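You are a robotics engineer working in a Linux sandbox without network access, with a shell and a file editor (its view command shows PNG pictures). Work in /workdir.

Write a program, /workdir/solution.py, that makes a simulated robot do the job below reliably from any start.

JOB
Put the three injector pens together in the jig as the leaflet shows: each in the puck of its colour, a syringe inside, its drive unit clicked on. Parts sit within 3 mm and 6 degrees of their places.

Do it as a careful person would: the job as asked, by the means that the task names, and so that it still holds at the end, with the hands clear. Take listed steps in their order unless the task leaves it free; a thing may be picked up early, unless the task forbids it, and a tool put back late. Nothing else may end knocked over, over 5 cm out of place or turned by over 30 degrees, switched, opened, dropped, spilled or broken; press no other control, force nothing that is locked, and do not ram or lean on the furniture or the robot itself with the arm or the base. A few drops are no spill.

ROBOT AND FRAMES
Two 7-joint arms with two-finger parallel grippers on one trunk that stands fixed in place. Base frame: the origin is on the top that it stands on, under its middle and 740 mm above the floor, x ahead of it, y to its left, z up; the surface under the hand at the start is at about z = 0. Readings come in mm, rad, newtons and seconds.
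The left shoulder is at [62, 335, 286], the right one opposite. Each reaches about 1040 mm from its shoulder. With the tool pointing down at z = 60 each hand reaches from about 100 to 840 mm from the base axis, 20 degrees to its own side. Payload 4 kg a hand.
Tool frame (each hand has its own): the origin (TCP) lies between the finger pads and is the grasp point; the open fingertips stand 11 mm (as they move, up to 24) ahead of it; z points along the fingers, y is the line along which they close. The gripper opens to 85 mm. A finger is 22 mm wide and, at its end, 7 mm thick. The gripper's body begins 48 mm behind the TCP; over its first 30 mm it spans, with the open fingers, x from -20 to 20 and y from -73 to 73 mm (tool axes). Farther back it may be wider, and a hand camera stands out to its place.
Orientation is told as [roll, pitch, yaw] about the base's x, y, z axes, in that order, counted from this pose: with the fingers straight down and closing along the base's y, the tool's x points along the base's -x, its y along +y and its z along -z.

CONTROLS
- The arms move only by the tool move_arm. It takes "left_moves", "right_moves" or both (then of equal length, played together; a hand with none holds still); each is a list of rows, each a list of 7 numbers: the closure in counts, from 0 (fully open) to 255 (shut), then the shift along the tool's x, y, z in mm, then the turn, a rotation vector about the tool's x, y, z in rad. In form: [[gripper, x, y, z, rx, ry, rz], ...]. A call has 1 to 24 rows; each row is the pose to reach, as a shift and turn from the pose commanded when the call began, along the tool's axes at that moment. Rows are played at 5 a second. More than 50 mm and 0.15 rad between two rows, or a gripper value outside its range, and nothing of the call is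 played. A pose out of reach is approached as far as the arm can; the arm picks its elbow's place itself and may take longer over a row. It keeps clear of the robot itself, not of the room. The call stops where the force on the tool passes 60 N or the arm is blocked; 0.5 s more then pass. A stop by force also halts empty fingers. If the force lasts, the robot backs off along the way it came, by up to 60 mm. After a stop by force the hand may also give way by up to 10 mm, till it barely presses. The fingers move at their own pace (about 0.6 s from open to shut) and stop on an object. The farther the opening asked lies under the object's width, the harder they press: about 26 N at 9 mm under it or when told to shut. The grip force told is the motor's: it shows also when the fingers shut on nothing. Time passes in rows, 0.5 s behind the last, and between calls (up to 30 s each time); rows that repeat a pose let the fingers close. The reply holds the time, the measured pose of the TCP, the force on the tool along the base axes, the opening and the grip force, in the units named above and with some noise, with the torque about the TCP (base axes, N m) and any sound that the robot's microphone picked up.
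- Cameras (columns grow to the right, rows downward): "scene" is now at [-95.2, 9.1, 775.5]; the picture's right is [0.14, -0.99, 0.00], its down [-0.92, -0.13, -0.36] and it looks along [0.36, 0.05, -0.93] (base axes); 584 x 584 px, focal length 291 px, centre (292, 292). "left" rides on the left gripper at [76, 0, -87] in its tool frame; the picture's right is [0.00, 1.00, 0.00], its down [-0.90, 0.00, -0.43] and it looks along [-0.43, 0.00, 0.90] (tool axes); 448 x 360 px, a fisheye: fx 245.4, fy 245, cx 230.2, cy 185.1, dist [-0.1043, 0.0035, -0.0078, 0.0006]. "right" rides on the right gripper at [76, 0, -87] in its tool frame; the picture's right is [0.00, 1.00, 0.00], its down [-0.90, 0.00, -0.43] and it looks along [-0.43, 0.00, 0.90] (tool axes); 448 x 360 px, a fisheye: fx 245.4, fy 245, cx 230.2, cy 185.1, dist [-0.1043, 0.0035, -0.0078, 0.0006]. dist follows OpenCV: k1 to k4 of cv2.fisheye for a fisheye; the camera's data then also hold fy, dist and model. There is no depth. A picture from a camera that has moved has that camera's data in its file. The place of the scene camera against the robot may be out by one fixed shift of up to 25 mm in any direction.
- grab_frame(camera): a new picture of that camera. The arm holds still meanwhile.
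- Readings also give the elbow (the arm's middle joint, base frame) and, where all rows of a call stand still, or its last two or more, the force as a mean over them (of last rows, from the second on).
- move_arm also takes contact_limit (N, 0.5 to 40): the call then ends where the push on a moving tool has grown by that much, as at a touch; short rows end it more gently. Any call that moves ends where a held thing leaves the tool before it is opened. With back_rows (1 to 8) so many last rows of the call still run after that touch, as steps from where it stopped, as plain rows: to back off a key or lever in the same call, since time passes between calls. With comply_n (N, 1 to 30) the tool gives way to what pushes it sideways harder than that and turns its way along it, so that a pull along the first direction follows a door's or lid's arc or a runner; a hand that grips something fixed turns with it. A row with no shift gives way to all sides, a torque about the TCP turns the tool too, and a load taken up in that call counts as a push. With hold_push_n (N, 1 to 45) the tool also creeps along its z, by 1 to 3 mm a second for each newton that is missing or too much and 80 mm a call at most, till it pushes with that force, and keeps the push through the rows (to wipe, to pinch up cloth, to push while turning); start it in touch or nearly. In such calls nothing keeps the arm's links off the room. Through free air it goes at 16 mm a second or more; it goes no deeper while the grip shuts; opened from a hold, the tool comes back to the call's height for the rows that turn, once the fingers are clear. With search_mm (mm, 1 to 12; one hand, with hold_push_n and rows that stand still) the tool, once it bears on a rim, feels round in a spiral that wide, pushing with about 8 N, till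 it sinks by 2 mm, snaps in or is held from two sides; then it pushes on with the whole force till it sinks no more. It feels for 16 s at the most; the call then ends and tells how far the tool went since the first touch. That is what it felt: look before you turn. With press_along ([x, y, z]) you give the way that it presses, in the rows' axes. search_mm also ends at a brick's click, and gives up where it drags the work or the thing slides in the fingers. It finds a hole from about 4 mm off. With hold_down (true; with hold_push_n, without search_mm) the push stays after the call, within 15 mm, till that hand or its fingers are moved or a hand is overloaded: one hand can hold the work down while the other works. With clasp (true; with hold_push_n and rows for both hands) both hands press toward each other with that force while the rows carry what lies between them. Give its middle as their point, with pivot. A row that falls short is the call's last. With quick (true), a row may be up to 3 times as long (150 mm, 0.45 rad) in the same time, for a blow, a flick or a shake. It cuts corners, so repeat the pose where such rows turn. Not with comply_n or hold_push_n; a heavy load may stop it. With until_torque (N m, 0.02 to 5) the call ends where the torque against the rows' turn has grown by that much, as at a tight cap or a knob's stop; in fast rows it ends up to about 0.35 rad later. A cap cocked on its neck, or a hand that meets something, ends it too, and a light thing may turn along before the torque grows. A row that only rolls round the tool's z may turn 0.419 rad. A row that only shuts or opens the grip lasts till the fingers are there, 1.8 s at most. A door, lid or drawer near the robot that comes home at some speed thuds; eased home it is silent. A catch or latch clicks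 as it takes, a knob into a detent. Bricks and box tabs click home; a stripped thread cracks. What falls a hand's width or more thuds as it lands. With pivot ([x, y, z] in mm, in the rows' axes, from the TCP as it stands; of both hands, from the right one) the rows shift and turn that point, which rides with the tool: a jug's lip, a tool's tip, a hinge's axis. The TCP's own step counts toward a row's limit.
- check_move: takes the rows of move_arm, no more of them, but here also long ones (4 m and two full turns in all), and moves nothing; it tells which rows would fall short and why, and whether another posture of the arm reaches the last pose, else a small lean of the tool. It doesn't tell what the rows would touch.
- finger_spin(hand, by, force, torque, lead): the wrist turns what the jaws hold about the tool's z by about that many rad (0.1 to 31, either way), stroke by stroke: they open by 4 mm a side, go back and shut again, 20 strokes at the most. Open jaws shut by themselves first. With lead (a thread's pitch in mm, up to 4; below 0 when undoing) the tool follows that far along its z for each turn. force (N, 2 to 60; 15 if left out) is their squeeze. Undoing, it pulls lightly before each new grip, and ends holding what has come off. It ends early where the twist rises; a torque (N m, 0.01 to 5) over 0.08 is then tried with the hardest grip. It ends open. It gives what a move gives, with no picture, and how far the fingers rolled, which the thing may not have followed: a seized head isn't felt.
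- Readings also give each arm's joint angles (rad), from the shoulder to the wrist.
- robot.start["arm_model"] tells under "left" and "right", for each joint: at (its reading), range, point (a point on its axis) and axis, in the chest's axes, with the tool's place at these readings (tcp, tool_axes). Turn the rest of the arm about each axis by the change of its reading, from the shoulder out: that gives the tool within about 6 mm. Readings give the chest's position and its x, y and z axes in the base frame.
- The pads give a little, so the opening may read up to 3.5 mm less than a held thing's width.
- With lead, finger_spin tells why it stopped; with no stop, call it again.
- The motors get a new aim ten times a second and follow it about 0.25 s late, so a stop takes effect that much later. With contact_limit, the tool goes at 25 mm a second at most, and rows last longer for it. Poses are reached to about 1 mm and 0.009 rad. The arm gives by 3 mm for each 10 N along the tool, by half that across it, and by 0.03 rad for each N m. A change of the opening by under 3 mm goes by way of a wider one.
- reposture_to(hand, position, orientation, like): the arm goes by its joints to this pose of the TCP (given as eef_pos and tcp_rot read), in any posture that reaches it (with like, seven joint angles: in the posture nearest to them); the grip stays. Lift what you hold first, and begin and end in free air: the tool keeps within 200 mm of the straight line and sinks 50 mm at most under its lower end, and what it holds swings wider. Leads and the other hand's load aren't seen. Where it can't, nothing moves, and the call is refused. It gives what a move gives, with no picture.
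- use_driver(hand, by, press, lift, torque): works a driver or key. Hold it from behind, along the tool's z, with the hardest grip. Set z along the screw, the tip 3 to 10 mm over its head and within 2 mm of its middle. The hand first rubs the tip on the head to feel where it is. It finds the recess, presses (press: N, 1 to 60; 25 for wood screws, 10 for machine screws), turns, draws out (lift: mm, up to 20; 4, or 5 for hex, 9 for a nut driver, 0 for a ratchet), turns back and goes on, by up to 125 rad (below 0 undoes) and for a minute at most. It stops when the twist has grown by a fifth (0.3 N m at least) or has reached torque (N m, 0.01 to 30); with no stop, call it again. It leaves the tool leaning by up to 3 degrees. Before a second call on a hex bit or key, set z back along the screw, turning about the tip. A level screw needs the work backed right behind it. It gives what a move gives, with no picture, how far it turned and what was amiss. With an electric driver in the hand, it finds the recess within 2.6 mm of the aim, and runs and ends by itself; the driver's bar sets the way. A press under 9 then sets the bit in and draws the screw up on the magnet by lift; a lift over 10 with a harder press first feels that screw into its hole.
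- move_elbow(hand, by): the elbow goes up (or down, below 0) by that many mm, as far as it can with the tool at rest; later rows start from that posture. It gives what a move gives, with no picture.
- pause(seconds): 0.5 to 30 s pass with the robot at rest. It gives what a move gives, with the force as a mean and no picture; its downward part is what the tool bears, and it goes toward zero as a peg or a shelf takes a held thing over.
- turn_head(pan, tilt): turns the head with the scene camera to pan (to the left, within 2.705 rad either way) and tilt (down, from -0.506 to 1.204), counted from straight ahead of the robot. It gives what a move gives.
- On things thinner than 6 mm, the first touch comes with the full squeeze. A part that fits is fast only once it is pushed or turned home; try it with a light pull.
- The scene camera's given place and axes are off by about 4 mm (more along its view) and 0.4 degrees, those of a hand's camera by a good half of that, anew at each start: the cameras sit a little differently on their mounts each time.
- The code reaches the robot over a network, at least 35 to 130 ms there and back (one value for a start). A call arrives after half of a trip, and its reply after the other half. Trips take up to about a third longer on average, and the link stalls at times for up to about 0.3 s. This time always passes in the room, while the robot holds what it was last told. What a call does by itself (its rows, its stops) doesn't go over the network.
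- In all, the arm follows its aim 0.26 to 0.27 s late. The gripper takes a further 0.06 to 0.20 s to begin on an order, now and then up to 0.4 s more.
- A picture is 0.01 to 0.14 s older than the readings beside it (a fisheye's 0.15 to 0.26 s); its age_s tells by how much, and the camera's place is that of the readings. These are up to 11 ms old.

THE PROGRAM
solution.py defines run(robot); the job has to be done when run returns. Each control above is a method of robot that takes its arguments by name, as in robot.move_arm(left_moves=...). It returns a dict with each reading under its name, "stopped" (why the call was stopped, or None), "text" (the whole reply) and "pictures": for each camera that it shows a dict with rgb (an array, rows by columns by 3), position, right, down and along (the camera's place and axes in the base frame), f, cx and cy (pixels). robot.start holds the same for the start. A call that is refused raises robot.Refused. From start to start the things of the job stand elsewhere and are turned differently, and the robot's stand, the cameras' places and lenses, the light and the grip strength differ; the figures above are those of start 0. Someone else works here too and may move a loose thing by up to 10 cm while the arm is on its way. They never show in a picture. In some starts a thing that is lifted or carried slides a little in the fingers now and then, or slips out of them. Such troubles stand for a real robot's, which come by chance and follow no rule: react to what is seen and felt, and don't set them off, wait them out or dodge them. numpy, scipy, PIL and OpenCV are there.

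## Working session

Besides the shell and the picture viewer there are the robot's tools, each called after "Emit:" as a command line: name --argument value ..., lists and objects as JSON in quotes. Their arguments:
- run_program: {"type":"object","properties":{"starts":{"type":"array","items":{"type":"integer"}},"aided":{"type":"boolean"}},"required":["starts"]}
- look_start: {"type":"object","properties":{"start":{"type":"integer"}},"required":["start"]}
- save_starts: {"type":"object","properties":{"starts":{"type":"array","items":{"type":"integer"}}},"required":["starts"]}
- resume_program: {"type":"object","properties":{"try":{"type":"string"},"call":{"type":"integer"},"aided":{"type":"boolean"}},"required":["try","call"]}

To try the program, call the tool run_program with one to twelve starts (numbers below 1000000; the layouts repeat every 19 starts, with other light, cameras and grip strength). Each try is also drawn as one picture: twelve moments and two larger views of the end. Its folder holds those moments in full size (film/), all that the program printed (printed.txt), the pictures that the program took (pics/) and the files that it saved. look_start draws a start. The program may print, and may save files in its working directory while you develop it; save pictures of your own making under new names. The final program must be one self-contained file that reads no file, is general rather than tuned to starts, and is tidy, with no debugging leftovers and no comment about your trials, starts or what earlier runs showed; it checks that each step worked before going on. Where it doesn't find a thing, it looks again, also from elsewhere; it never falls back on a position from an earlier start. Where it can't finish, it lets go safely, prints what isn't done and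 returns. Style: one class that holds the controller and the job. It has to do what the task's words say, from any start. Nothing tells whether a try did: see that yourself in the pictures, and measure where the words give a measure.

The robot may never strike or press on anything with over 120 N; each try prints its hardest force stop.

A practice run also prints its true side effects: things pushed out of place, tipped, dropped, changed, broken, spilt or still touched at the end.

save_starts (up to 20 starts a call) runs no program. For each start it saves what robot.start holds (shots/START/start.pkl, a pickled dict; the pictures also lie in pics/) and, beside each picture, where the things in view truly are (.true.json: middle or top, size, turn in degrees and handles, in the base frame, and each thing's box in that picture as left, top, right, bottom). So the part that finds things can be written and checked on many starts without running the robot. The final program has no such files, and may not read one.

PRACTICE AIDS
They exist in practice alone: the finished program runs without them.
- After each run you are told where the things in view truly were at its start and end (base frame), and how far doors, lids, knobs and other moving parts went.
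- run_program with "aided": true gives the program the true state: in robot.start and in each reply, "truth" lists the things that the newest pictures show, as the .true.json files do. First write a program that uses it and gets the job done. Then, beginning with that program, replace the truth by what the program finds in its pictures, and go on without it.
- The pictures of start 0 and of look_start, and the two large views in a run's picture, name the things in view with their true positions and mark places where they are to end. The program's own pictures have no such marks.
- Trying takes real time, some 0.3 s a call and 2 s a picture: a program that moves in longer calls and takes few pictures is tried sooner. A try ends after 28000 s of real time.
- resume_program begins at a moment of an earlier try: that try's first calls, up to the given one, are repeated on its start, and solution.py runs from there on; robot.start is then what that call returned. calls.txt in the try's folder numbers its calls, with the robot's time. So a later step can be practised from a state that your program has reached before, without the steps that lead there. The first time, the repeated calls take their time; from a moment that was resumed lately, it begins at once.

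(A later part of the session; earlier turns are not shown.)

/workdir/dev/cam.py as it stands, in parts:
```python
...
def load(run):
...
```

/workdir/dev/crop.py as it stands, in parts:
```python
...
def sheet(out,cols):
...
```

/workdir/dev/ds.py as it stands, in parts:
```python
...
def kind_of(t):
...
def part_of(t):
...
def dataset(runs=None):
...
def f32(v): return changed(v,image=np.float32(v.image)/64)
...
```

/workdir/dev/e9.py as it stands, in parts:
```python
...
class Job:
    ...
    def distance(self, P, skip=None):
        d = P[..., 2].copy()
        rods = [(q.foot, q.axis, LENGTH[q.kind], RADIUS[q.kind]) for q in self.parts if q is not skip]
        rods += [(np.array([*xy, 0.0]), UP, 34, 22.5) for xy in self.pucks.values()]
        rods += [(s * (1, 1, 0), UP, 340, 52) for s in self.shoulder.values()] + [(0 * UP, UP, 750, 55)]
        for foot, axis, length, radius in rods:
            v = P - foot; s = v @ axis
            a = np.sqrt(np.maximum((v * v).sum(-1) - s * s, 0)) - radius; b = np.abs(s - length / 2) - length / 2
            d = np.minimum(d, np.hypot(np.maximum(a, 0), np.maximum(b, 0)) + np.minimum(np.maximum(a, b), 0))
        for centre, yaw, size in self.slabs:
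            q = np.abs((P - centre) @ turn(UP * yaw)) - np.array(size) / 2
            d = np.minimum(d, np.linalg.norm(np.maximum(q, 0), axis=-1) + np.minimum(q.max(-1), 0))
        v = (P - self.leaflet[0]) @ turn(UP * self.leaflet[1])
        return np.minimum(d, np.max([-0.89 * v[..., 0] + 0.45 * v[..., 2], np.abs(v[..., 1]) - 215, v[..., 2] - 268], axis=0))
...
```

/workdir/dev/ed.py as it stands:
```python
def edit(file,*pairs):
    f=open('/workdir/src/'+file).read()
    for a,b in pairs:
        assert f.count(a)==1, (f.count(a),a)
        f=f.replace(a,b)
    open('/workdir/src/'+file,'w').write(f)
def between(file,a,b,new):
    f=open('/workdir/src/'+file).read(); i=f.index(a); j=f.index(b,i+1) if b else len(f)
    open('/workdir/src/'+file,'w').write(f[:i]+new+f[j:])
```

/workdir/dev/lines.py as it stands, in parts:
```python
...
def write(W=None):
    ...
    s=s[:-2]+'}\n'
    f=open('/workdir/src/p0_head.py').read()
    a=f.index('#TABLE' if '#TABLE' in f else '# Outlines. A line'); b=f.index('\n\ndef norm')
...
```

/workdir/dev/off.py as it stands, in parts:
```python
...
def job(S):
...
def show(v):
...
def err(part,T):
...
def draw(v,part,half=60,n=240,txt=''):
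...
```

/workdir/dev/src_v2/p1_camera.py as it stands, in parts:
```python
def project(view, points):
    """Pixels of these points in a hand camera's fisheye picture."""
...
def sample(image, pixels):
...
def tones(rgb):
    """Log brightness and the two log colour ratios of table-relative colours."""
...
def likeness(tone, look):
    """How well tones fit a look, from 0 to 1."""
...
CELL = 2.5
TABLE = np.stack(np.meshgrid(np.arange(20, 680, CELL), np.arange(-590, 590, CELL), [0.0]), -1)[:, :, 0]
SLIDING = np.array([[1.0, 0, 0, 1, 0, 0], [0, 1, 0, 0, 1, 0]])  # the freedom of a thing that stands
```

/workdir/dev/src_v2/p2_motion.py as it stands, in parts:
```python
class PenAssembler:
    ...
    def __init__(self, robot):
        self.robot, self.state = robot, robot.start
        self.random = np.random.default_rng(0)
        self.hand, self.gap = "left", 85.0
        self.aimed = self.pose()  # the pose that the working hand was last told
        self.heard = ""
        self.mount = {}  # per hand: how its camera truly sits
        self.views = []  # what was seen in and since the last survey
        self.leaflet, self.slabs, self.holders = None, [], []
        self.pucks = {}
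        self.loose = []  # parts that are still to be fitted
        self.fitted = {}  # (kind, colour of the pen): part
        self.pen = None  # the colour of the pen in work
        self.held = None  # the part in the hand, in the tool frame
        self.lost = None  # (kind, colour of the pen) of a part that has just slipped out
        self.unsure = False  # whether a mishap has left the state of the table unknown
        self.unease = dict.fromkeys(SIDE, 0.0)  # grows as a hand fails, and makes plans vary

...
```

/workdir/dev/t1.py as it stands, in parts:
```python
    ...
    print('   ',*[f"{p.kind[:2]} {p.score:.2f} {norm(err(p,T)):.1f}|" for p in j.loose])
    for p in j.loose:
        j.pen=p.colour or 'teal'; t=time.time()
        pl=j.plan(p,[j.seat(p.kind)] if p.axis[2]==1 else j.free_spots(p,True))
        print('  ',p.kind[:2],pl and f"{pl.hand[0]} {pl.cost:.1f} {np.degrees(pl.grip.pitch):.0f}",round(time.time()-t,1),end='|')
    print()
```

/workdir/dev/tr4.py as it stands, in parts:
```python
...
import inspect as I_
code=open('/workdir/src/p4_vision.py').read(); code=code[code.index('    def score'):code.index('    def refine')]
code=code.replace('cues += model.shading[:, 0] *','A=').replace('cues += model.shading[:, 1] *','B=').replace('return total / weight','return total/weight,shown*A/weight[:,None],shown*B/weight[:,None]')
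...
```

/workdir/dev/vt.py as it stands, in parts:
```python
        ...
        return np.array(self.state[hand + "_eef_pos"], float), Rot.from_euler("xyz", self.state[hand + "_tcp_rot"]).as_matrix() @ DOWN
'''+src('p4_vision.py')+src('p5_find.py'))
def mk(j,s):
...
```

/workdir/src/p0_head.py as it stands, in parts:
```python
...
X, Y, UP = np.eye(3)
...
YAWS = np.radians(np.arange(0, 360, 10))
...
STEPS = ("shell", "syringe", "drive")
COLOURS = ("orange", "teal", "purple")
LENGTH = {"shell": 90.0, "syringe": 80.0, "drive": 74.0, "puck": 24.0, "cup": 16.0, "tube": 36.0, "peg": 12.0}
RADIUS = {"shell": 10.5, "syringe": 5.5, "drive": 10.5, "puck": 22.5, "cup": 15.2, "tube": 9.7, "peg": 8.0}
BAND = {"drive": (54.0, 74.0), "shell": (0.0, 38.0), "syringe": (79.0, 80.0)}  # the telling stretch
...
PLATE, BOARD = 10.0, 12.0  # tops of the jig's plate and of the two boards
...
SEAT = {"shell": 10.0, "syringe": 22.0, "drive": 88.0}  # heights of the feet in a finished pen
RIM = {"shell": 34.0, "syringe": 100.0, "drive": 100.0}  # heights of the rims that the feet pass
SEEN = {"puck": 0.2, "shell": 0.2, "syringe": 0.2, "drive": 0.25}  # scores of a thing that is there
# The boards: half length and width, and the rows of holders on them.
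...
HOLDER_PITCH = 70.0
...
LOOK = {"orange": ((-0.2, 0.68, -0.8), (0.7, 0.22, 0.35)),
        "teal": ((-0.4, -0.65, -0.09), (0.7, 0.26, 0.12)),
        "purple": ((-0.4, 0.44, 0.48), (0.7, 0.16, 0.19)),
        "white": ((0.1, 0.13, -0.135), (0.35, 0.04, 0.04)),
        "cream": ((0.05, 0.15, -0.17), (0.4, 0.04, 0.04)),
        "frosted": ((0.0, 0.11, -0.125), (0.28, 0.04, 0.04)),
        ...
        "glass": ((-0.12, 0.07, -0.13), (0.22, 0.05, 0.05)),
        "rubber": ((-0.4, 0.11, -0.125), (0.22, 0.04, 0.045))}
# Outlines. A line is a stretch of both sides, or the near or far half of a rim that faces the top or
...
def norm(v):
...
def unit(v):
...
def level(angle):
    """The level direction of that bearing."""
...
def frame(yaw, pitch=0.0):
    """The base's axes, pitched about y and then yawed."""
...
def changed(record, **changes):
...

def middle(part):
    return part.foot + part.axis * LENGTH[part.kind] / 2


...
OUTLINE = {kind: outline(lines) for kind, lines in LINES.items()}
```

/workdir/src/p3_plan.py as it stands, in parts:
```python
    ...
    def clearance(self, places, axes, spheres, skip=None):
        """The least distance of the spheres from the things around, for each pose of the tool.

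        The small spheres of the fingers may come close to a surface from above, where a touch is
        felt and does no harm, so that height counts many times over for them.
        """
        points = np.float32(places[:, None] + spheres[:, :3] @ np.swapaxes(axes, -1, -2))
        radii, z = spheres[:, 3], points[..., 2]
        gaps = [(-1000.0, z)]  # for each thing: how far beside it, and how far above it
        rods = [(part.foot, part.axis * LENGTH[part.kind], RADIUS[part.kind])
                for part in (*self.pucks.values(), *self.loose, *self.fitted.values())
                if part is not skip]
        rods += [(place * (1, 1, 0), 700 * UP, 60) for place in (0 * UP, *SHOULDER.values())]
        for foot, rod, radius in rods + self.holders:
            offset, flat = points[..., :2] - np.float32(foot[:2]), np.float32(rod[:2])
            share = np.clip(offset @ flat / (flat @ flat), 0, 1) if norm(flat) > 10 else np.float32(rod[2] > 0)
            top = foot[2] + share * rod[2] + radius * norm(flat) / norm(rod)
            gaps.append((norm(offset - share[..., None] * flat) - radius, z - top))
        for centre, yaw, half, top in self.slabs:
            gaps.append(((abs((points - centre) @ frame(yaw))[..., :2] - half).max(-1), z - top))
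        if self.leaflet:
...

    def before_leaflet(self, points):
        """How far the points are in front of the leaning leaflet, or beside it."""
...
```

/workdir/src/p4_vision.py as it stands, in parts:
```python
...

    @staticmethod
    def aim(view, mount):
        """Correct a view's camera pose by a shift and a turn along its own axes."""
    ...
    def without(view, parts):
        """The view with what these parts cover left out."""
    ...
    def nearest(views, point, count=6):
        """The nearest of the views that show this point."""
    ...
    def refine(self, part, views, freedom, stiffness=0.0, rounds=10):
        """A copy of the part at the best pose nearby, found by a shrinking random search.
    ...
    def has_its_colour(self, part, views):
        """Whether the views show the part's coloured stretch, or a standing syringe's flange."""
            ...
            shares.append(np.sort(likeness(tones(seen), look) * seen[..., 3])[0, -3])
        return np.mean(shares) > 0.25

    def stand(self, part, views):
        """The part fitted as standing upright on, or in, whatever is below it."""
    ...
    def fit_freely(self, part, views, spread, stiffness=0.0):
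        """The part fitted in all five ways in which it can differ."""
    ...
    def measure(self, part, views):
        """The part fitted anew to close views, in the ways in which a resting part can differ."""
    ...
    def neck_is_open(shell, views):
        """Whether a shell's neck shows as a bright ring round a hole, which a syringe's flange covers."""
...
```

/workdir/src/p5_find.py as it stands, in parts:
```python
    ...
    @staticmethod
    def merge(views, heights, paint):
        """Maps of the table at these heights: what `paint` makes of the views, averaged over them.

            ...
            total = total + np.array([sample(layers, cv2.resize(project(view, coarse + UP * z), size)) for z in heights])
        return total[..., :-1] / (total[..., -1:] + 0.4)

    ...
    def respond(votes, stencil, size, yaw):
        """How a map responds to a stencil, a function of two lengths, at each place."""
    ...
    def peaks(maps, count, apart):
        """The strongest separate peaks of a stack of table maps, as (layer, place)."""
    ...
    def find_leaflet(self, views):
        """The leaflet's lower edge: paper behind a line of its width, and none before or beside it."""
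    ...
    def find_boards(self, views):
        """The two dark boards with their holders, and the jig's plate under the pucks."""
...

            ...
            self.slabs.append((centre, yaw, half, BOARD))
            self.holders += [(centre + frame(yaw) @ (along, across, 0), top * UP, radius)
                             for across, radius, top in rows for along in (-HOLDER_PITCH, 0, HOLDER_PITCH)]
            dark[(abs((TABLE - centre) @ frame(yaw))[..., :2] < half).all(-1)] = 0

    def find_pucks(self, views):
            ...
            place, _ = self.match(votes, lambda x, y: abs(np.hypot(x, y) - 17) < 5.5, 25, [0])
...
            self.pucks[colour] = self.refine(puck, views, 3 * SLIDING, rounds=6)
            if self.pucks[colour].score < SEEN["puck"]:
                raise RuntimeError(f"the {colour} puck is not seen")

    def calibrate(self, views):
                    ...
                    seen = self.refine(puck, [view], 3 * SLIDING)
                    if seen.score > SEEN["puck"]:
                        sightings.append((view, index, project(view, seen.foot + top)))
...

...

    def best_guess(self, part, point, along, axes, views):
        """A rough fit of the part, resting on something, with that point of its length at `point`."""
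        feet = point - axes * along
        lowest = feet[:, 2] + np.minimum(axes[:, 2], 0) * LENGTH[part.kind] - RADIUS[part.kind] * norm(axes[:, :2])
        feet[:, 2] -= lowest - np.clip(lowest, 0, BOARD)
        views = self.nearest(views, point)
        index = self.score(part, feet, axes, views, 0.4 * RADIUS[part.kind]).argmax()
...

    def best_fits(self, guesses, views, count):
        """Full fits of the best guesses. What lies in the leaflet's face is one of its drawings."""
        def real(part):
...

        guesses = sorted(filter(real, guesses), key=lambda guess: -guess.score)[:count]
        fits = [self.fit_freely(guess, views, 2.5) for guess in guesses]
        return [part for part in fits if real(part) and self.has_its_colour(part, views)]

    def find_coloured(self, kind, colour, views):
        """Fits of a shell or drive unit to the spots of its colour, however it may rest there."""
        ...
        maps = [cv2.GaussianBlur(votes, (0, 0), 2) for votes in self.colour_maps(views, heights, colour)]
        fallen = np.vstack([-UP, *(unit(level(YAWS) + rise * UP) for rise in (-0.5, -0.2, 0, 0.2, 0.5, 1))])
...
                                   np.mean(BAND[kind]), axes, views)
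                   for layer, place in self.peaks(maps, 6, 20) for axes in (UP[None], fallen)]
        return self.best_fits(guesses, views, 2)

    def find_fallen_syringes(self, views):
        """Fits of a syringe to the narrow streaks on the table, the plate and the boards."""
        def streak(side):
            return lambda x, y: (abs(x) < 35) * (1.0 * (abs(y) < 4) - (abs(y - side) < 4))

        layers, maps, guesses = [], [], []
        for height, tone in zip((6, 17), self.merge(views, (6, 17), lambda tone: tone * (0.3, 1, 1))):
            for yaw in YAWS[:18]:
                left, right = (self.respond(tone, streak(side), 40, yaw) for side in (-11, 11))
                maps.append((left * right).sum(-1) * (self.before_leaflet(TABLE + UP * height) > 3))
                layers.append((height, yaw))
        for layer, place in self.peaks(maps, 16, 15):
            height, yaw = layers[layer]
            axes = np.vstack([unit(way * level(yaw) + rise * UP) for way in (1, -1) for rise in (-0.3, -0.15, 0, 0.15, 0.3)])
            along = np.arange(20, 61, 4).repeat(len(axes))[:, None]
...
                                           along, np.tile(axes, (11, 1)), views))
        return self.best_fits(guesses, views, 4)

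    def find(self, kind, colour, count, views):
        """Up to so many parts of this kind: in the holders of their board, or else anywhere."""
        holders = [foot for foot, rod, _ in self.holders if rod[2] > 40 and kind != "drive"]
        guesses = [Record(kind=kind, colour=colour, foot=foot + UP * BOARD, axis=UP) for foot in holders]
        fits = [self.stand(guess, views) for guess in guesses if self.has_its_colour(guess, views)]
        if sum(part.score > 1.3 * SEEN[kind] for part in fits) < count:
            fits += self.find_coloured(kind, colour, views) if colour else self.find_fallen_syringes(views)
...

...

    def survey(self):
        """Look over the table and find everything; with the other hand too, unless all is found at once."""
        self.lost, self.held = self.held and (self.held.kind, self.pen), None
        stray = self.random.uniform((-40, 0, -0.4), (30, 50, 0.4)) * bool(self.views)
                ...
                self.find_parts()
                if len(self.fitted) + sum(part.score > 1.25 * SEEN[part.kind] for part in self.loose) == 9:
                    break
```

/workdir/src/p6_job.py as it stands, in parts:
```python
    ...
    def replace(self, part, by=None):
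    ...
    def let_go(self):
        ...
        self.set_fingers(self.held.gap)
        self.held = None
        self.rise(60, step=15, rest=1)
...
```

```bash
cd /workdir/dev && python - <<'E'
from ed import *
edit('p5_find.py',('''            self.holders += [(centre + frame(yaw) @ (along, across, 0), top * UP, radius)
                             for across, radius, top in rows for along in (-HOLDER_PITCH, 0, HOLDER_PITCH)]
''','''            ways = [[upright(kind, None, centre + frame(yaw) @ (along, way * across, BOARD))
                     for kind, across in rows.items() for along in (-HOLDER_PITCH, 0, HOLDER_PITCH)] for way in (1, -1)]
            self.holders += max(ways, key=lambda holders: sum(self.refine(holder, views, 2 * SLIDING, rounds=4).score
                                                              for holder in holders if holder.kind in OUTLINE))
'''),
('''            puck = Record(kind="puck", colour=colour, foot=place + UP * PLATE, axis=UP, holder=None)
            self.pucks[colour] = self.refine(puck, views, 3 * SLIDING, rounds=6)
''','''            self.pucks[colour] = self.refine(upright("puck", colour, place + UP * PLATE), views, 3 * SLIDING)
'''),
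('''        fallen = np.vstack([-UP, *(unit(level(YAWS) + rise * UP) for rise in (-0.5, -0.2, 0, 0.2, 0.5, 1))])
        guesses = [self.best_guess(Record(kind=kind, colour=colour, holder=None), place + UP * heights[layer],
                                   np.mean(BAND[kind]), axes, views)
''','''        fallen = np.vstack([unit(level(YAWS) + rise * UP) for rise in (-0.5, -0.2, 0, 0.2, 0.5, 1)])
        guesses = [self.best_guess(upright(kind, colour, place + UP * heights[layer]), np.mean(BAND[kind]), axes, views)
'''),
('''            guesses.append(self.best_guess(Record(kind="syringe", colour=None, holder=None), place + UP * height,
                                           along, np.tile(axes, (11, 1)), views))
''','''            guesses.append(self.best_guess(upright("syringe", None, place + UP * height), along, np.tile(axes, (11, 1)), views))
'''),
('''part, point, along, axes, views):
        """A rough fit of the part, resting on something, with that point of its length at `point`."""
        feet = point - axes * along
''','''part, along, axes, views):
        """A rough fit of a part that rests on something, with that point of its length where its foot is given."""
        feet = part.foot - axes * along
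'''),('views = self.nearest(views, point)','views = self.nearest(views, part.foot)'),
('''        fits = [self.fit_freely(guess, views, 2.5) for guess in guesses]
        return [part for part in fits if real(part) and self.has_its_colour(part, views)]
''','''        return list(filter(real, (self.fit_freely(guess, views, 2.5) for guess in guesses)))
'''))
between('p5_find.py','    def find(self','    def survey','''    def lacking(self, kind, colour):
        """How many parts of this kind and colour are neither fitted nor found."""
        return (1 if colour else 3) - sum((part.kind, part.colour) == (kind, colour) for part in (*self.fitted.values(), *self.loose))

    def adopt(self, fits, views, least):
        """Take the best of these fits for the parts that are lacking."""
        for part in sorted(fits, key=lambda part: -part.score):
            apart = all(norm(middle(part) - middle(other)) > 12 for other in (*self.fitted.values(), *self.loose))
            if part.score > least and apart and self.lacking(part.kind, part.colour) and self.has_its_colour(part, views):
                self.loose.append(part)

    def check_pens(self):
        """See what is in the pucks. A drive unit counts only if it is known to have clicked."""
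        clicked, self.fitted = self.fitted, {}
        for colour, puck in self.pucks.items():
            shell, drive = (self.refine(seated(kind, puck), self.views, SLIDING, 0.002) for kind in ("shell", "drive"))
            capped = drive.score > SEEN and self.has_its_colour(drive, self.views)
            if capped and ("drive", colour) in clicked:
                self.fitted.update({(kind, colour): clicked[kind, colour] for kind in STEPS})
            elif capped:
                self.fitted.update({(kind, colour): seated(kind, puck) for kind in STEPS[:2]})
                self.loose.append(drive)
            elif shell.score > SEEN and self.has_its_colour(changed(shell, holder=None), self.views):
                self.fitted["shell", colour] = shell
                if not self.neck_is_open(shell, self.views):
                    self.fitted["syringe", colour] = seated("syringe", puck)

    def find_parts(self):
        """Find all parts: in the pens, in the holders, where they last were, or else anywhere."""
        self.check_pens()
        guesses = [upright(kind, colour, holder.foot) for kind, colour in SORTS for holder in self.holders
                   if (kind, holder.kind) in (("shell", "cup"), ("syringe", "tube"))]
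        fits = [self.stand(guess, self.views) for guess in guesses if self.has_its_colour(guess, self.views)]
        fits += [self.measure(part, self.views) for part in self.loose]
        self.loose = []
        self.adopt(fits, self.views, 1.4 * SEEN)
        for coloured in (True, False):
            views = [self.without(view, [*self.pucks.values(), *self.fitted.values(), *self.loose]) for view in self.views]
            for kind, colour in SORTS:
                if bool(colour) == coloured and self.lacking(kind, colour):
                    fits += self.find_coloured(kind, colour, views) if colour else self.find_fallen_syringes(views)
            self.adopt([part for part in fits if bool(part.colour) == coloured], views, SEEN)

''')
edit('p5_find.py',('SEEN["puck"]:\n                raise','SEEN:\n                raise'),('seen.score > SEEN["puck"]','seen.score > SEEN'),('1.25 * SEEN[part.kind]','1.25 * SEEN'),
('self.lost, self.held = self.held and (self.held.kind, self.pen), None','self.held = None'))
edit('p0_head.py',('SEEN = {"puck": 0.2, "shell": 0.2, "syringe": 0.2, "drive": 0.25}  # scores of a thing that is there','SEEN = 0.2  # the least score of a thing that is there'),
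('COLOURS = ("orange", "teal", "purple")\n','COLOURS = ("orange", "teal", "purple")\nSORTS = (*((kind, colour) for kind in ("shell", "drive") for colour in COLOURS), ("syringe", None))\n'),
('def middle(part):','''def upright(kind, colour, foot):
    return Record(kind=kind, colour=colour, foot=foot, axis=UP, holder=None)


def seated(kind, puck):
    """A part of this kind as it is to end in that puck."""
    return Record(kind=kind, colour=None if kind == "syringe" else puck.colour, foot=np.array([*puck.foot[:2], SEAT[kind]]),
                  axis=UP, holder="puck" if kind == "shell" else None)


def middle(part):'''))
edit('p3_plan.py',('(*self.pucks.values(), *self.loose, *self.fitted.values())','(*self.pucks.values(), *self.holders, *self.loose, *self.fitted.values())'),('in rods + self.holders:','in rods:'))
edit('p2_motion.py',('        self.lost = None  # (kind, colour of the pen) of a part that has just slipped out\n',''))
between('p4_vision.py','    @staticmethod\n    def neck_is_open',None,'''    def neck_is_open(self, shell, views):
        """Whether a shell's neck shows as a bright ring round a hole, which a syringe's flange covers."""
        top, contrasts = shell.foot + UP * (LENGTH["shell"] + 0.5), []
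        for view in self.nearest([view for view in views if unit(view.place - top)[2] > 0.75], top, 4):
            shell = self.refine(shell, [view], SLIDING, rounds=5)
            rings = shell.foot + UP * (LENGTH["shell"] + 0.5) + np.array([2.0, 3.8, 7.2])[:, None, None] * level(YAWS)
            brightness = tones(sample(view.image, project(view, rings)))[..., 0]
            contrasts.append(np.median(brightness[2]) - brightness[:2].mean())
        return np.median(contrasts) > 0.1
''')
E
sed -i 's/SEEN\[[a-z]*\.kind\]/SEEN/g; s/SEEN\[kind\]/SEEN/g' ../src/p4_vision.py ../src/p6_job.py
cat > v10.py <<'E'
"""find_parts on recorded surveys"""
from ds import *
import sys
D=dataset()
SETS=[('015_start1',0,14),('015_start2',0,14),('015_start3',0,14),('015_start4',0,14),('015_start5',0,14),('015_start7',0,14),('019_start0',0,18),('019_start0',24,33),('019_start0',33,42),('020_start0',35,44),('020_start0',63,72),('020_start0',72,81),('020_start7',0,18),('020_start7',29,38),('020_start7',38,47),('020_start7',77,86),('020_start7',86,95),('015_start7',61,79)]
for r,a,b in [SETS[int(i)] for i in sys.argv[1:]] or SETS:
    j=job(load('017')); j.pucks,V=D[r]; j.pucks={c:upright('puck',c,p.foot) for c,p in j.pucks.items()}
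    j.views=V=[f32(v) for v in V if a<=v.i<b]; T=[t for v in V for t in v.truth]
    t0=time.time(); j.find_leaflet(V); j.find_boards(V); t1=time.time(); j.find_parts(); t2=time.time()
    print(r,a,'%.0f %.0fs'%(t1-t0,t2-t1),'fitted',*[k[:2]+c[0] for k,c in j.fitted],'|',*[f"{p.kind[:2]}{'' if p.axis[2]==1 else 'L'} {p.score:.2f} {norm(err(p,T)):.1f}|" for p in j.loose],len(j.fitted)+len(j.loose),flush=True)
E
time python v10.py
```

```text
015_start1 0 5 18s fitted | sy 0.45 1.0| sy 0.43 0.7| sy 0.40 1.2| sh 0.39 0.8| sh 0.37 0.4| sh 0.34 1.1| dr 0.43 1.0| dr 0.40 1.2| dr 0.37 1.0| 9
015_start2 0 5 17s fitted | sy 0.48 1.1| sy 0.47 1.6| sy 0.45 1.2| sh 0.42 0.8| sh 0.41 2.2| sh 0.37 0.9| dr 0.42 1.0| dr 0.39 0.7| dr 0.38 1.0| 9
015_start3 0 4 18s fitted | sy 0.40 1.2| sh 0.37 0.5| sh 0.37 0.2| sy 0.37 0.9| sy 0.35 0.4| sh 0.34 2.4| drL 0.41 0.9| dr 0.40 0.8| dr 0.35 0.9| 9
015_start4 0 5 17s fitted | sy 0.43 1.5| sy 0.42 1.4| sy 0.42 1.3| sh 0.42 0.7| sh 0.41 1.1| sh 0.36 0.2| dr 0.42 1.0| dr 0.41 1.3| dr 0.37 0.9| 9
015_start5 0 5 18s fitted | sy 0.47 1.2| sh 0.44 1.5| sy 0.44 1.8| sy 0.43 0.8| sh 0.43 1.5| sh 0.41 2.1| dr 0.45 0.9| dr 0.45 1.3| dr 0.41 1.2| 9
015_start7 0 4 16s fitted | sy 0.43 1.4| sh 0.43 1.3| sh 0.43 1.0| sy 0.42 1.1| sy 0.38 1.4| sh 0.36 1.8| drL 0.50 1.9| dr 0.45 1.0| dr 0.43 0.4| 9
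019_start0 0 4 12s fitted | sh 0.42 1.8| sh 0.40 0.5| sy 0.40 1.4| sy 0.39 1.2| sy 0.38 1.0| sh 0.38 1.3| dr 0.42 1.2| dr 0.34 1.0| dr 0.32 1.0| 9
019_start0 24 3 29s fitted | sy 0.47 1.1| sy 0.46 0.5| sh 0.41 1.0| sh 0.40 0.5| drL 0.40 0.9| dr 0.38 1.2| dr 0.35 0.6| syL 0.34 323.4| 8
019_start0 33 3 25s fitted | sh 0.41 2.3| sh 0.39 1.4| sy 0.35 2.2| sh 0.34 2.6| drL 0.42 1.2| dr 0.36 1.7| dr 0.34 1.7| syL 0.27 872.5| 8
020_start0 35 4 34s fitted sho shp | sy 0.48 0.2| dr 0.41 0.8| dr 0.35 0.4| dr 0.35 1.0| shL 0.25 112.7| syL 0.26 109.7| syL 0.21 476.4| 9
020_start0 63 5 43s fitted sho syo shp | sy 0.45 0.6| dr 0.35 0.8| dr 0.34 1.2| shL 0.25 112.9| syL 0.24 116.4| 8
020_start0 72 5 49s fitted sho syo | dr 0.35 0.7| dr 0.33 1.8| dr 0.33 1.3| shL 0.21 118.5| syL 0.23 112.9| syL 0.20 252.3| 8
020_start7 0 6 22s fitted | sh 0.42 0.9| sy 0.41 0.5| sy 0.39 0.3| sh 0.38 0.9| sh 0.37 1.3| sy 0.32 1.4| drL 0.50 2.1| dr 0.50 0.9| dr 0.43 0.9| 9
020_start7 29 6 39s fitted sho | sy 0.49 1.0| sy 0.45 0.4| sh 0.44 0.8| sh 0.38 2.0| dr 0.50 0.8| dr 0.42 0.6| syL 0.32 830.9| 8
020_start7 38 6 38s fitted sho | sh 0.40 2.8| sh 0.38 3.0| dr 0.47 1.3| dr 0.46 0.9| dr 0.34 1.5| syL 0.24 106.5| syL 0.22 108.5| 8
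020_start7 77 5 48s fitted sho | sy 0.45 0.4| dr 0.50 0.6| drL 0.42 1.9| dr 0.41 0.5| shL 0.24 260.3| syL 0.32 259.6| 7
020_start7 86 6 44s fitted sho shp | sy 0.50 0.6| sy 0.46 0.6| dr 0.49 1.0| dr 0.41 0.5| shL 0.21 195.3| syL 0.31 222.6| 8
Still running in the background as job /tmp/bash_jobs.1000/d6fb5945fa32 (pid 4261).
```

```bash
cd /workdir/dev && kill -- -$(cat /tmp/bash_jobs.1000/d6fb5945fa32/pid); cat > v11.py <<'E'
from ds import *
import sys
D=dataset(['019_start0','020_start0']); out=[]
np.set_printoptions(precision=2)
for r,a,b in [('019_start0',24,33),('019_start0',33,42),('020_start0',35,44)]:
    j=job(load('017')); j.pucks,V=D[r]; j.pucks={c:upright('puck',c,p.foot) for c,p in j.pucks.items()}
    j.views=V=[f32(v) for v in V if a<=v.i<b]; T={t['name']+str(np.round(np.array(t['centre'])/20)):t for v in V for t in v.truth}.values()
    j.find_leaflet(V); j.find_boards(V); print(r,a,[h.foot[:2].round() for h in j.holders[:6]])
    for t in T:
        if kind_of(t) in('shell','syringe') and t['tilt']<5:
            P=j.stand(part_of(t),V); core = P.foot + np.outer(np.linspace(*BAND[P.kind], 12), P.axis); look=np.float32(LOOK[P.colour or 'flange']); sh=[]
            N=j.nearest(V,core[6])
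            for view in N:
                seen = sample(view.image, project(view, core[None] + 8 * unit(view.place - core[6]))); sh.append(np.sort(likeness(tones(seen), look) * seen[..., 3])[0, -3])
            print('  ',show(P),P.holder,np.array(sh),np.array([norm(v.place-core[6]) for v in N]).round())
            if np.mean(sh)<.25 and len(out)<24: out+=[draw(v,P,60,200) for v in N]
sheet(out,6)
E
time python v11.py
```

```text
019_start0 24 [array([222., 207.]), array([288., 232.]), array([353., 257.]), array([197., 273.]), array([262., 298.]), array([328., 323.])]
   <osh [285.5 232.1  57. ] s0.40> cup [0.87 0.72 0.02 0.03 0.7  0.  ] [330. 340. 357. 360. 625. 277.]
   <sy [325.9 322.4  52. ] s0.45> tube [0.98 0.89 0.   0.   0.   0.  ] [302. 333. 312. 353. 370. 393.]
   <tsh [220.7 206.9  57. ] s0.41> cup [0.84 0.61 0.02 0.04 0.73 0.  ] [306. 340. 363. 369. 631. 269.]
   <sy [259.9 296.8  52. ] s0.47> tube [0.84 0.72 0.   0.   0.   0.  ] [292. 328. 289. 334. 339. 375.]
   <psh [351.1 257.3  57. ] s0.41> cup [0.02 0.01 0.94 0.18 0.   0.  ] [365. 365. 366. 626. 302. 353.]
   <sy [195.  271.8  52. ] s0.41> tube [0.77 0.73 0.   0.   0.   0.  ] [299. 340. 281. 310. 337. 368.]
019_start0 33 [array([220., 205.]), array([285., 230.]), array([350., 255.]), array([195., 270.]), array([260., 295.]), array([325., 320.])]
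   <osh [284.8 232.7  57. ] s0.39> cup [0.83 0.76 0.38 0.   0.   0.  ] [353. 385. 406. 283. 355. 458.]
   <sy [324.9 324.   52. ] s0.34> tube [0.83 0.53 0.33 0.   0.   0.  ] [345. 400. 413. 319. 410. 456.]
   <tsh [219.4 207.6  57. ] s0.41> cup [0.84 0.9  0.72 0.28 0.86 0.  ] [279. 327. 383. 444. 447. 337.]
   <sy [259.2 298.9  52. ] s0.33> tube [0.72 0.29 0.   0.   0.   0.  ] [364. 400. 300. 376. 383. 465.]
   <psh [349.7 258.2  57. ] s0.34> cup [0.11 0.89 0.92 0.   0.   0.  ] [378. 390. 399. 304. 385. 479.]
   <sy [193.7 273.5  52. ] s0.33> tube [0.46 0.   0.   0.   0.   0.  ] [398. 295. 339. 366. 417. 454.]
020_start0 35 [array([220., 205.]), array([285., 230.]), array([350., 255.]), array([195., 270.]), array([260., 295.]), array([325., 320.])]
   <osh [269.7  85.1  55. ] s0.39> puck [0.2  0.52 0.26 0.76 0.02 0.05] [226. 230. 286. 286. 358. 364.]
   <sy [325.  321.2  52. ] s0.48> tube [0.88 0.73 0.   0.   0.   0.  ] [315. 363. 329. 339. 354. 394.]
   <tsh [269.7   0.5  55. ] s0.46> puck [0.02 0.02 0.01 0.03 0.02 0.35] [221. 222. 258. 295. 361. 379.]
   <sy [259.7 296.8  52. ] s0.43> tube [0.71 0.68 0.   0.   0.   0.  ] [301. 360. 312. 316. 318. 383.]
   <psh [269.9 -84.8  55. ] s0.41> puck [0.31 0.44 0.   0.29 0.74 0.84] [246. 248. 255. 384. 412. 455.]
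   <sy [194.  271.9  52. ] s0.37> tube [0.69 0.   0.   0.   0.   0.  ] [303. 294. 307. 310. 371. 385.]
real	0m26.278s
user	0m24.702s
sys	0m1.763s
```

View /tmp/a.png

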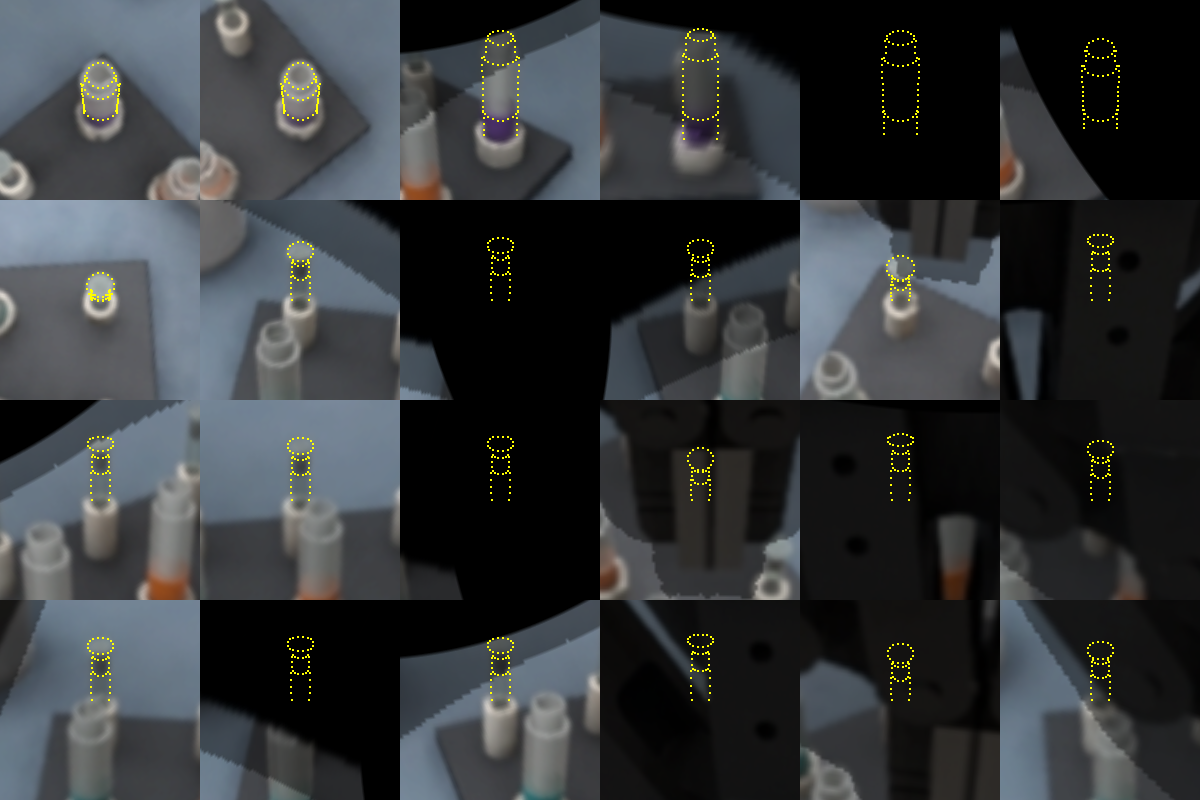

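```bash
cd /workdir/dev && python - <<'E'
from ed import *
between('p4_vision.py','    @staticmethod\n    def nearest','    @staticmethod\n    def score','''    @staticmethod
    def nearest(views, point, count=6):
        """The nearest of the views that show this point; all of them if none does."""
        showing = [view for view in views if sample(view.image, project(view, point[None, None]))[0, 0, 3] > 0.99]
        return sorted(showing or views, key=lambda view: norm(view.place - point))[:count]

''')
edit('p4_vision.py',('return np.mean(shares) > 0.25','return np.percentile(shares, 75) > 0.3'))
edit('p5_find.py',('elif shell.score > SEEN and self.has_its_colour(changed(shell, holder=None), self.views):','elif shell.score > SEEN:'))
s=open('v10.py').read()
s=s.replace("for r,a,b in [SETS","out=[]\nfor r,a,b in [SETS")
s+='''    for p in j.loose:
        if not norm(err(p,T))<4 or p.kind=='syringe' and p.axis[2]<1: out+=[draw(v,p,60,200,f'{r[2:]} {a} {p.score:.2f}') for v in (j.nearest(V,middle(p))*3)[:3]]
if out: sheet(out,6)
'''
open('v10.py','w').write(s)
E
export OMP_NUM_THREADS=1 OPENBLAS_NUM_THREADS=1; time python v10.py 7 8 9 10 11 13 14 15 16 17
```

```text
019_start0 24 5 12s fitted | sy 0.47 1.2| sy 0.46 0.5| sy 0.41 1.3| sh 0.41 1.0| sh 0.41 1.0| sh 0.40 0.5| dr 0.41 0.6| drL 0.40 0.8| dr 0.35 0.6| 9
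019_start0 33 4 14s fitted | sh 0.41 2.4| sh 0.39 1.4| sy 0.35 2.3| sh 0.34 2.6| sy 0.33 2.6| sy 0.32 3.5| drL 0.42 1.2| dr 0.38 1.7| dr 0.34 1.7| 9
020_start0 35 4 12s fitted sho sht shp | sy 0.48 0.3| sy 0.43 0.9| sy 0.37 0.8| dr 0.41 0.8| dr 0.35 0.4| dr 0.35 1.0| 9
020_start0 63 4 30s fitted sho syo sht shp | sy 0.45 0.6| drL 0.45 36.3| dr 0.35 0.8| dr 0.34 1.2| syL 0.24 116.3| 9
020_start0 72 5 34s fitted sho syo sht shp | dr 0.36 0.8| dr 0.34 1.3| dr 0.33 1.8| syL 0.23 112.9| syL 0.21 292.5| 9
020_start7 29 4 12s fitted sho | sy 0.49 1.0| sy 0.45 0.4| sh 0.44 0.8| sh 0.38 2.0| sy 0.36 0.4| dr 0.50 0.8| dr 0.42 0.7| dr 0.41 0.2| 9
020_start7 38 5 27s fitted sho | sh 0.39 3.1| sh 0.38 3.2| sy 0.32 1.8| dr 0.47 1.2| dr 0.46 0.9| dr 0.35 1.6| sy 0.27 1.8| sy 0.25 2.8| 9
020_start7 77 5 29s fitted sho sht shp | sy 0.46 0.2| sy 0.45 0.4| dr 0.50 0.6| dr 0.42 0.6| drL 0.41 2.7| syL 0.31 256.0| 9
020_start7 86 4 26s fitted sho sht shp | sy 0.50 0.6| sy 0.46 0.6| dr 0.49 1.0| dr 0.41 0.5| syL 0.31 251.8| 8
015_start7 61 4 30s fitted sho syo sht syt shp | drL 0.49 1.3| dr 0.34 0.3| dr 0.29 1.6| syL 0.29 606.0| 9
real	4m31.479s
user	4m29.421s
sys	0m5.940s
```

View /tmp/a.png

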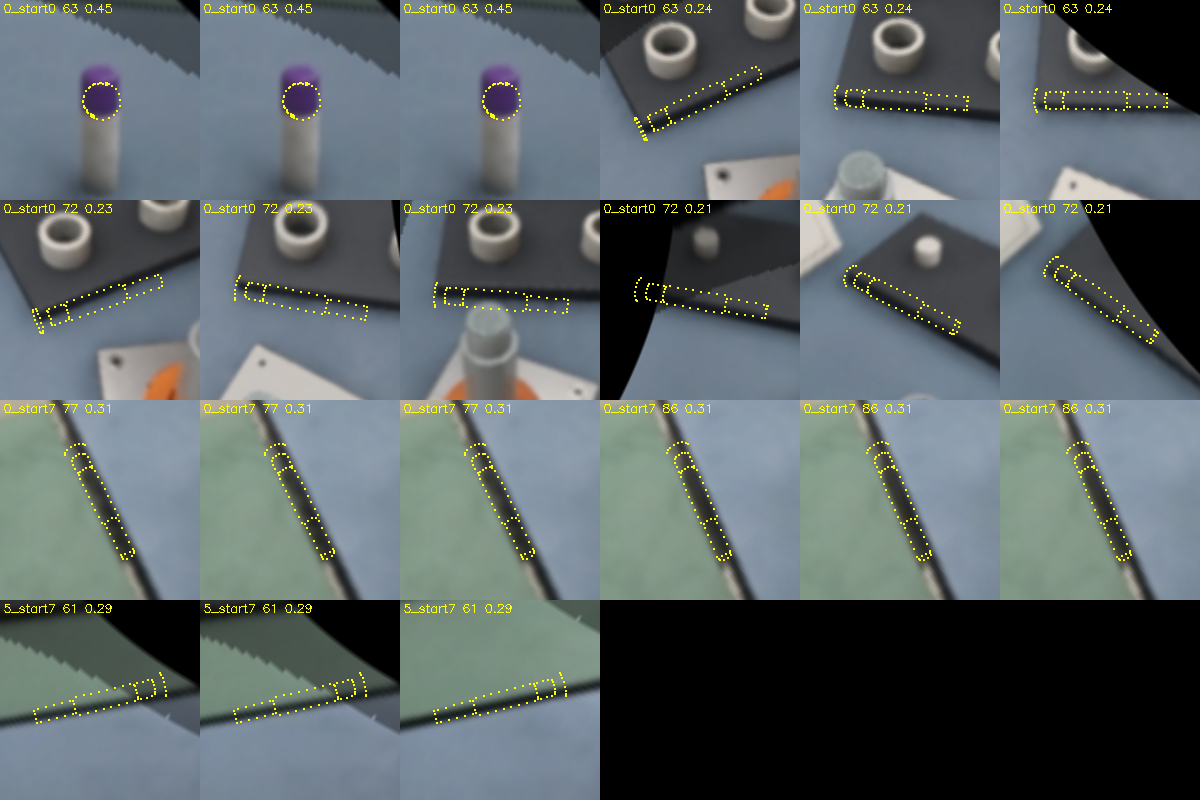

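```bash
cd /workdir/dev && python - <<'E'
from ed import *
between('p5_find.py','    def find_fallen_syringes','    def lacking','''    def find_fallen_syringes(self, views):
        """Fits of a syringe to grey streaks of its length that differ from all that is round them."""
        def patch(along, across, length):
            return lambda x, y: (abs(x - along) < length / 2) * (abs(y - across) < 3.5) / (7 * length / CELL ** 2)

        layers, maps, guesses, heights = [], [], [], (6, 17)
        for height, tone in zip(heights, self.merge(views, heights, lambda tone: tone, 0.01)):
            for yaw in YAWS / 2:
                core, *around = (self.respond(tone, patch(*where), 55, yaw) for where in
                                 ((0, 0, 64), (0, 11, 64), (0, -11, 64), (49, 0, 10), (-49, 0, 10)))
                contrast = np.min([norm((core - other) * np.float32((0.3, 1, 1))) for other in around], axis=0)
                grey = likeness(core, np.float32(LOOK["streak"]))
                maps.append(grey * np.minimum(contrast, 0.12) * (self.before_leaflet(TABLE + UP * height) > 3))
                layers.append((height, yaw))
        self.dbg = np.max(maps, 0)
        for layer, place in self.peaks(maps, 10, 20):
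            height, yaw = layers[layer]
            axes = np.vstack([unit(way * level(yaw) + rise * UP) for way in (1, -1) for rise in (-0.3, -0.15, 0, 0.15, 0.3)])
            along = np.arange(28, 53, 4).repeat(len(axes))[:, None]
            guesses.append(self.best_guess(upright("syringe", None, place + UP * height), along, np.tile(axes, (7, 1)), views))
        self.dbg2 = guesses
        return self.best_fits(guesses, views, 3)

''')
edit('p5_find.py',('def merge(views, heights, paint):','def merge(views, heights, paint, fade=0.4):'),('total[..., -1:] + 0.4','total[..., -1:] + fade'))
edit('p0_head.py',('''        "rubber":''','''        "streak": ((-0.2, 0.07, -0.11), (0.28, 0.06, 0.06)),
        "rubber":'''))
E
cat > v12.py <<'E'
from ds import *
import sys
D=dataset(['015_start7','020_start0','020_start7']); out=[]
np.set_printoptions(precision=2)
for r,a,b in [('020_start0',63,72),('020_start0',72,81),('020_start7',77,86),('020_start7',86,95),('020_start7',77,95),('015_start7',61,79)]:
    j=job(load('017')); j.pucks,V=D[r]; j.pucks={c:upright('puck',c,p.foot) for c,p in j.pucks.items()}
    j.views=V=[f32(v) for v in V if a<=v.i<b]; T=list({t['name']+str(np.round(np.array(t['centre'])/20)):t for v in V for t in v.truth}.values())
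    j.find_leaflet(V); j.find_boards(V); t=[t for t in T if kind_of(t)=='syringe' and t['tilt']>60][0]
    W=[j.without(v,[*j.pucks.values(),*[part_of(u) for u in T if kind_of(u) and u['tilt']<5]]) for v in V]
    t0=time.time(); F=j.find_fallen_syringes(W); print(r,a,'%.0fs'%(time.time()-t0),t['centre'],*map(show,F)); print('    ',*['%.2f/%.0f'%(g.score,norm(middle(g)-t['centre'])) for g in j.dbg2],np.array([norm(v.place-t['centre']) for v in j.nearest(W,np.array(t['centre']))]).round())
    m=j.merge(W,[6],lambda t:t,0.01)[0]; rgb=np.exp(m[...,:1]+np.dstack([m[...,1],0*m[...,1],m[...,2]]))*(110,125,150)
    out+=[np.uint8(np.clip(rgb,0,255)).transpose(1,0,2)[::-1,::-1],np.uint8(np.clip(j.dbg*2200,0,255)).T[::-1,::-1,None].repeat(3,2)]
sheet(out,2)
E
export OMP_NUM_THREADS=1 OPENBLAS_NUM_THREADS=1; time python v12.py
```

```text
020_start0 63 71s [185.0, 38.0, 6.0] <sy [632.5 527.4  18.2] ax(0.03 1.00 -0.06) s0.27> <sy [ 641.9 -563.    13.3] ax(0.19 0.96 -0.20) s0.19>
     0.17/671 0.13/724 0.14/674 0.18/757 0.20/766 0.15/712 0.13/691 0.25/660 0.16/658 0.29/696 [241. 274. 313. 327. 408. 422.]
020_start0 72 76s [185.0, 38.0, 6.0] <sy [648.1 569.3  -0. ] ax(-0.00 1.00 -0.01) s0.24>
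     0.19/708 0.15/549 0.15/628 0.13/546 0.17/670 0.17/689 0.16/642 0.16/658 0.13/616 0.15/577 [243. 297. 337. 415. 440. 465.]
020_start7 77 68s [266.0, -334.0, 6.0] <sy [ 106.1 -558.6    9.1] ax(-0.96 -0.09 0.26) s0.34> <sy [ 106.1 -558.8    9.5] ax(-0.97 -0.08 0.23) s0.34> <sy [ 288.6 -265.5    5.9] ax(-0.95 0.32 -0.01) s0.27>
     0.24/284 0.23/275 0.16/228 0.17/235 0.15/420 0.18/228 0.20/505 0.22/72 0.13/499 0.14/323 [490.]
020_start7 86 62s [266.0, -334.0, 6.0] <sy [  17.7 -554.8   12. ] ax(-0.94 0.08 -0.33) s0.31> <sy [ 108.1 -558.8   14.2] ax(-0.96 -0.08 0.26) s0.32> <sy [  92.8 -557.9    9.9] ax(-0.95 0.06 -0.30) s0.30>
     0.21/272 0.19/282 0.19/281 0.16/250 0.15/463 0.23/329 0.17/507 0.18/234 0.10/374 0.15/421 [446. 474. 502. 507. 547. 568.]
020_start7 77 64s [266.0, -334.0, 6.0] <sy [ 286.8 -263.9   10.6] ax(0.94 -0.32 -0.07) s0.29> <sy [  91.9 -560.5   17.8] ax(-0.93 -0.10 0.36) s0.24> <sy [ 104.9 -557.9    8. ] ax(-0.98 -0.07 0.20) s0.32>
     0.22/274 0.24/288 0.21/228 0.18/253 0.14/422 0.26/71 0.20/506 0.10/471 0.14/442 0.18/239 [490.]
015_start7 61 67s [486.0, 0.0, 6.0] <sy [486.1   2.6   7.7] ax(-0.98 -0.17 0.00) s0.31> <sy [407.7 152.   13.4] ax(-0.15 0.96 -0.24) s0.18> <sy [407.3 -49.9  14.5] ax(-0.15 -0.95 -0.27) s0.20>
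     0.12/147 0.20/172 0.19/93 0.14/219 0.16/131 0.31/3 0.14/116 0.19/242 0.16/79 0.14/196 [200. 200. 235. 239. 262. 291.]
real	7m19.230s
user	7m17.396s
sys	0m2.544s
```

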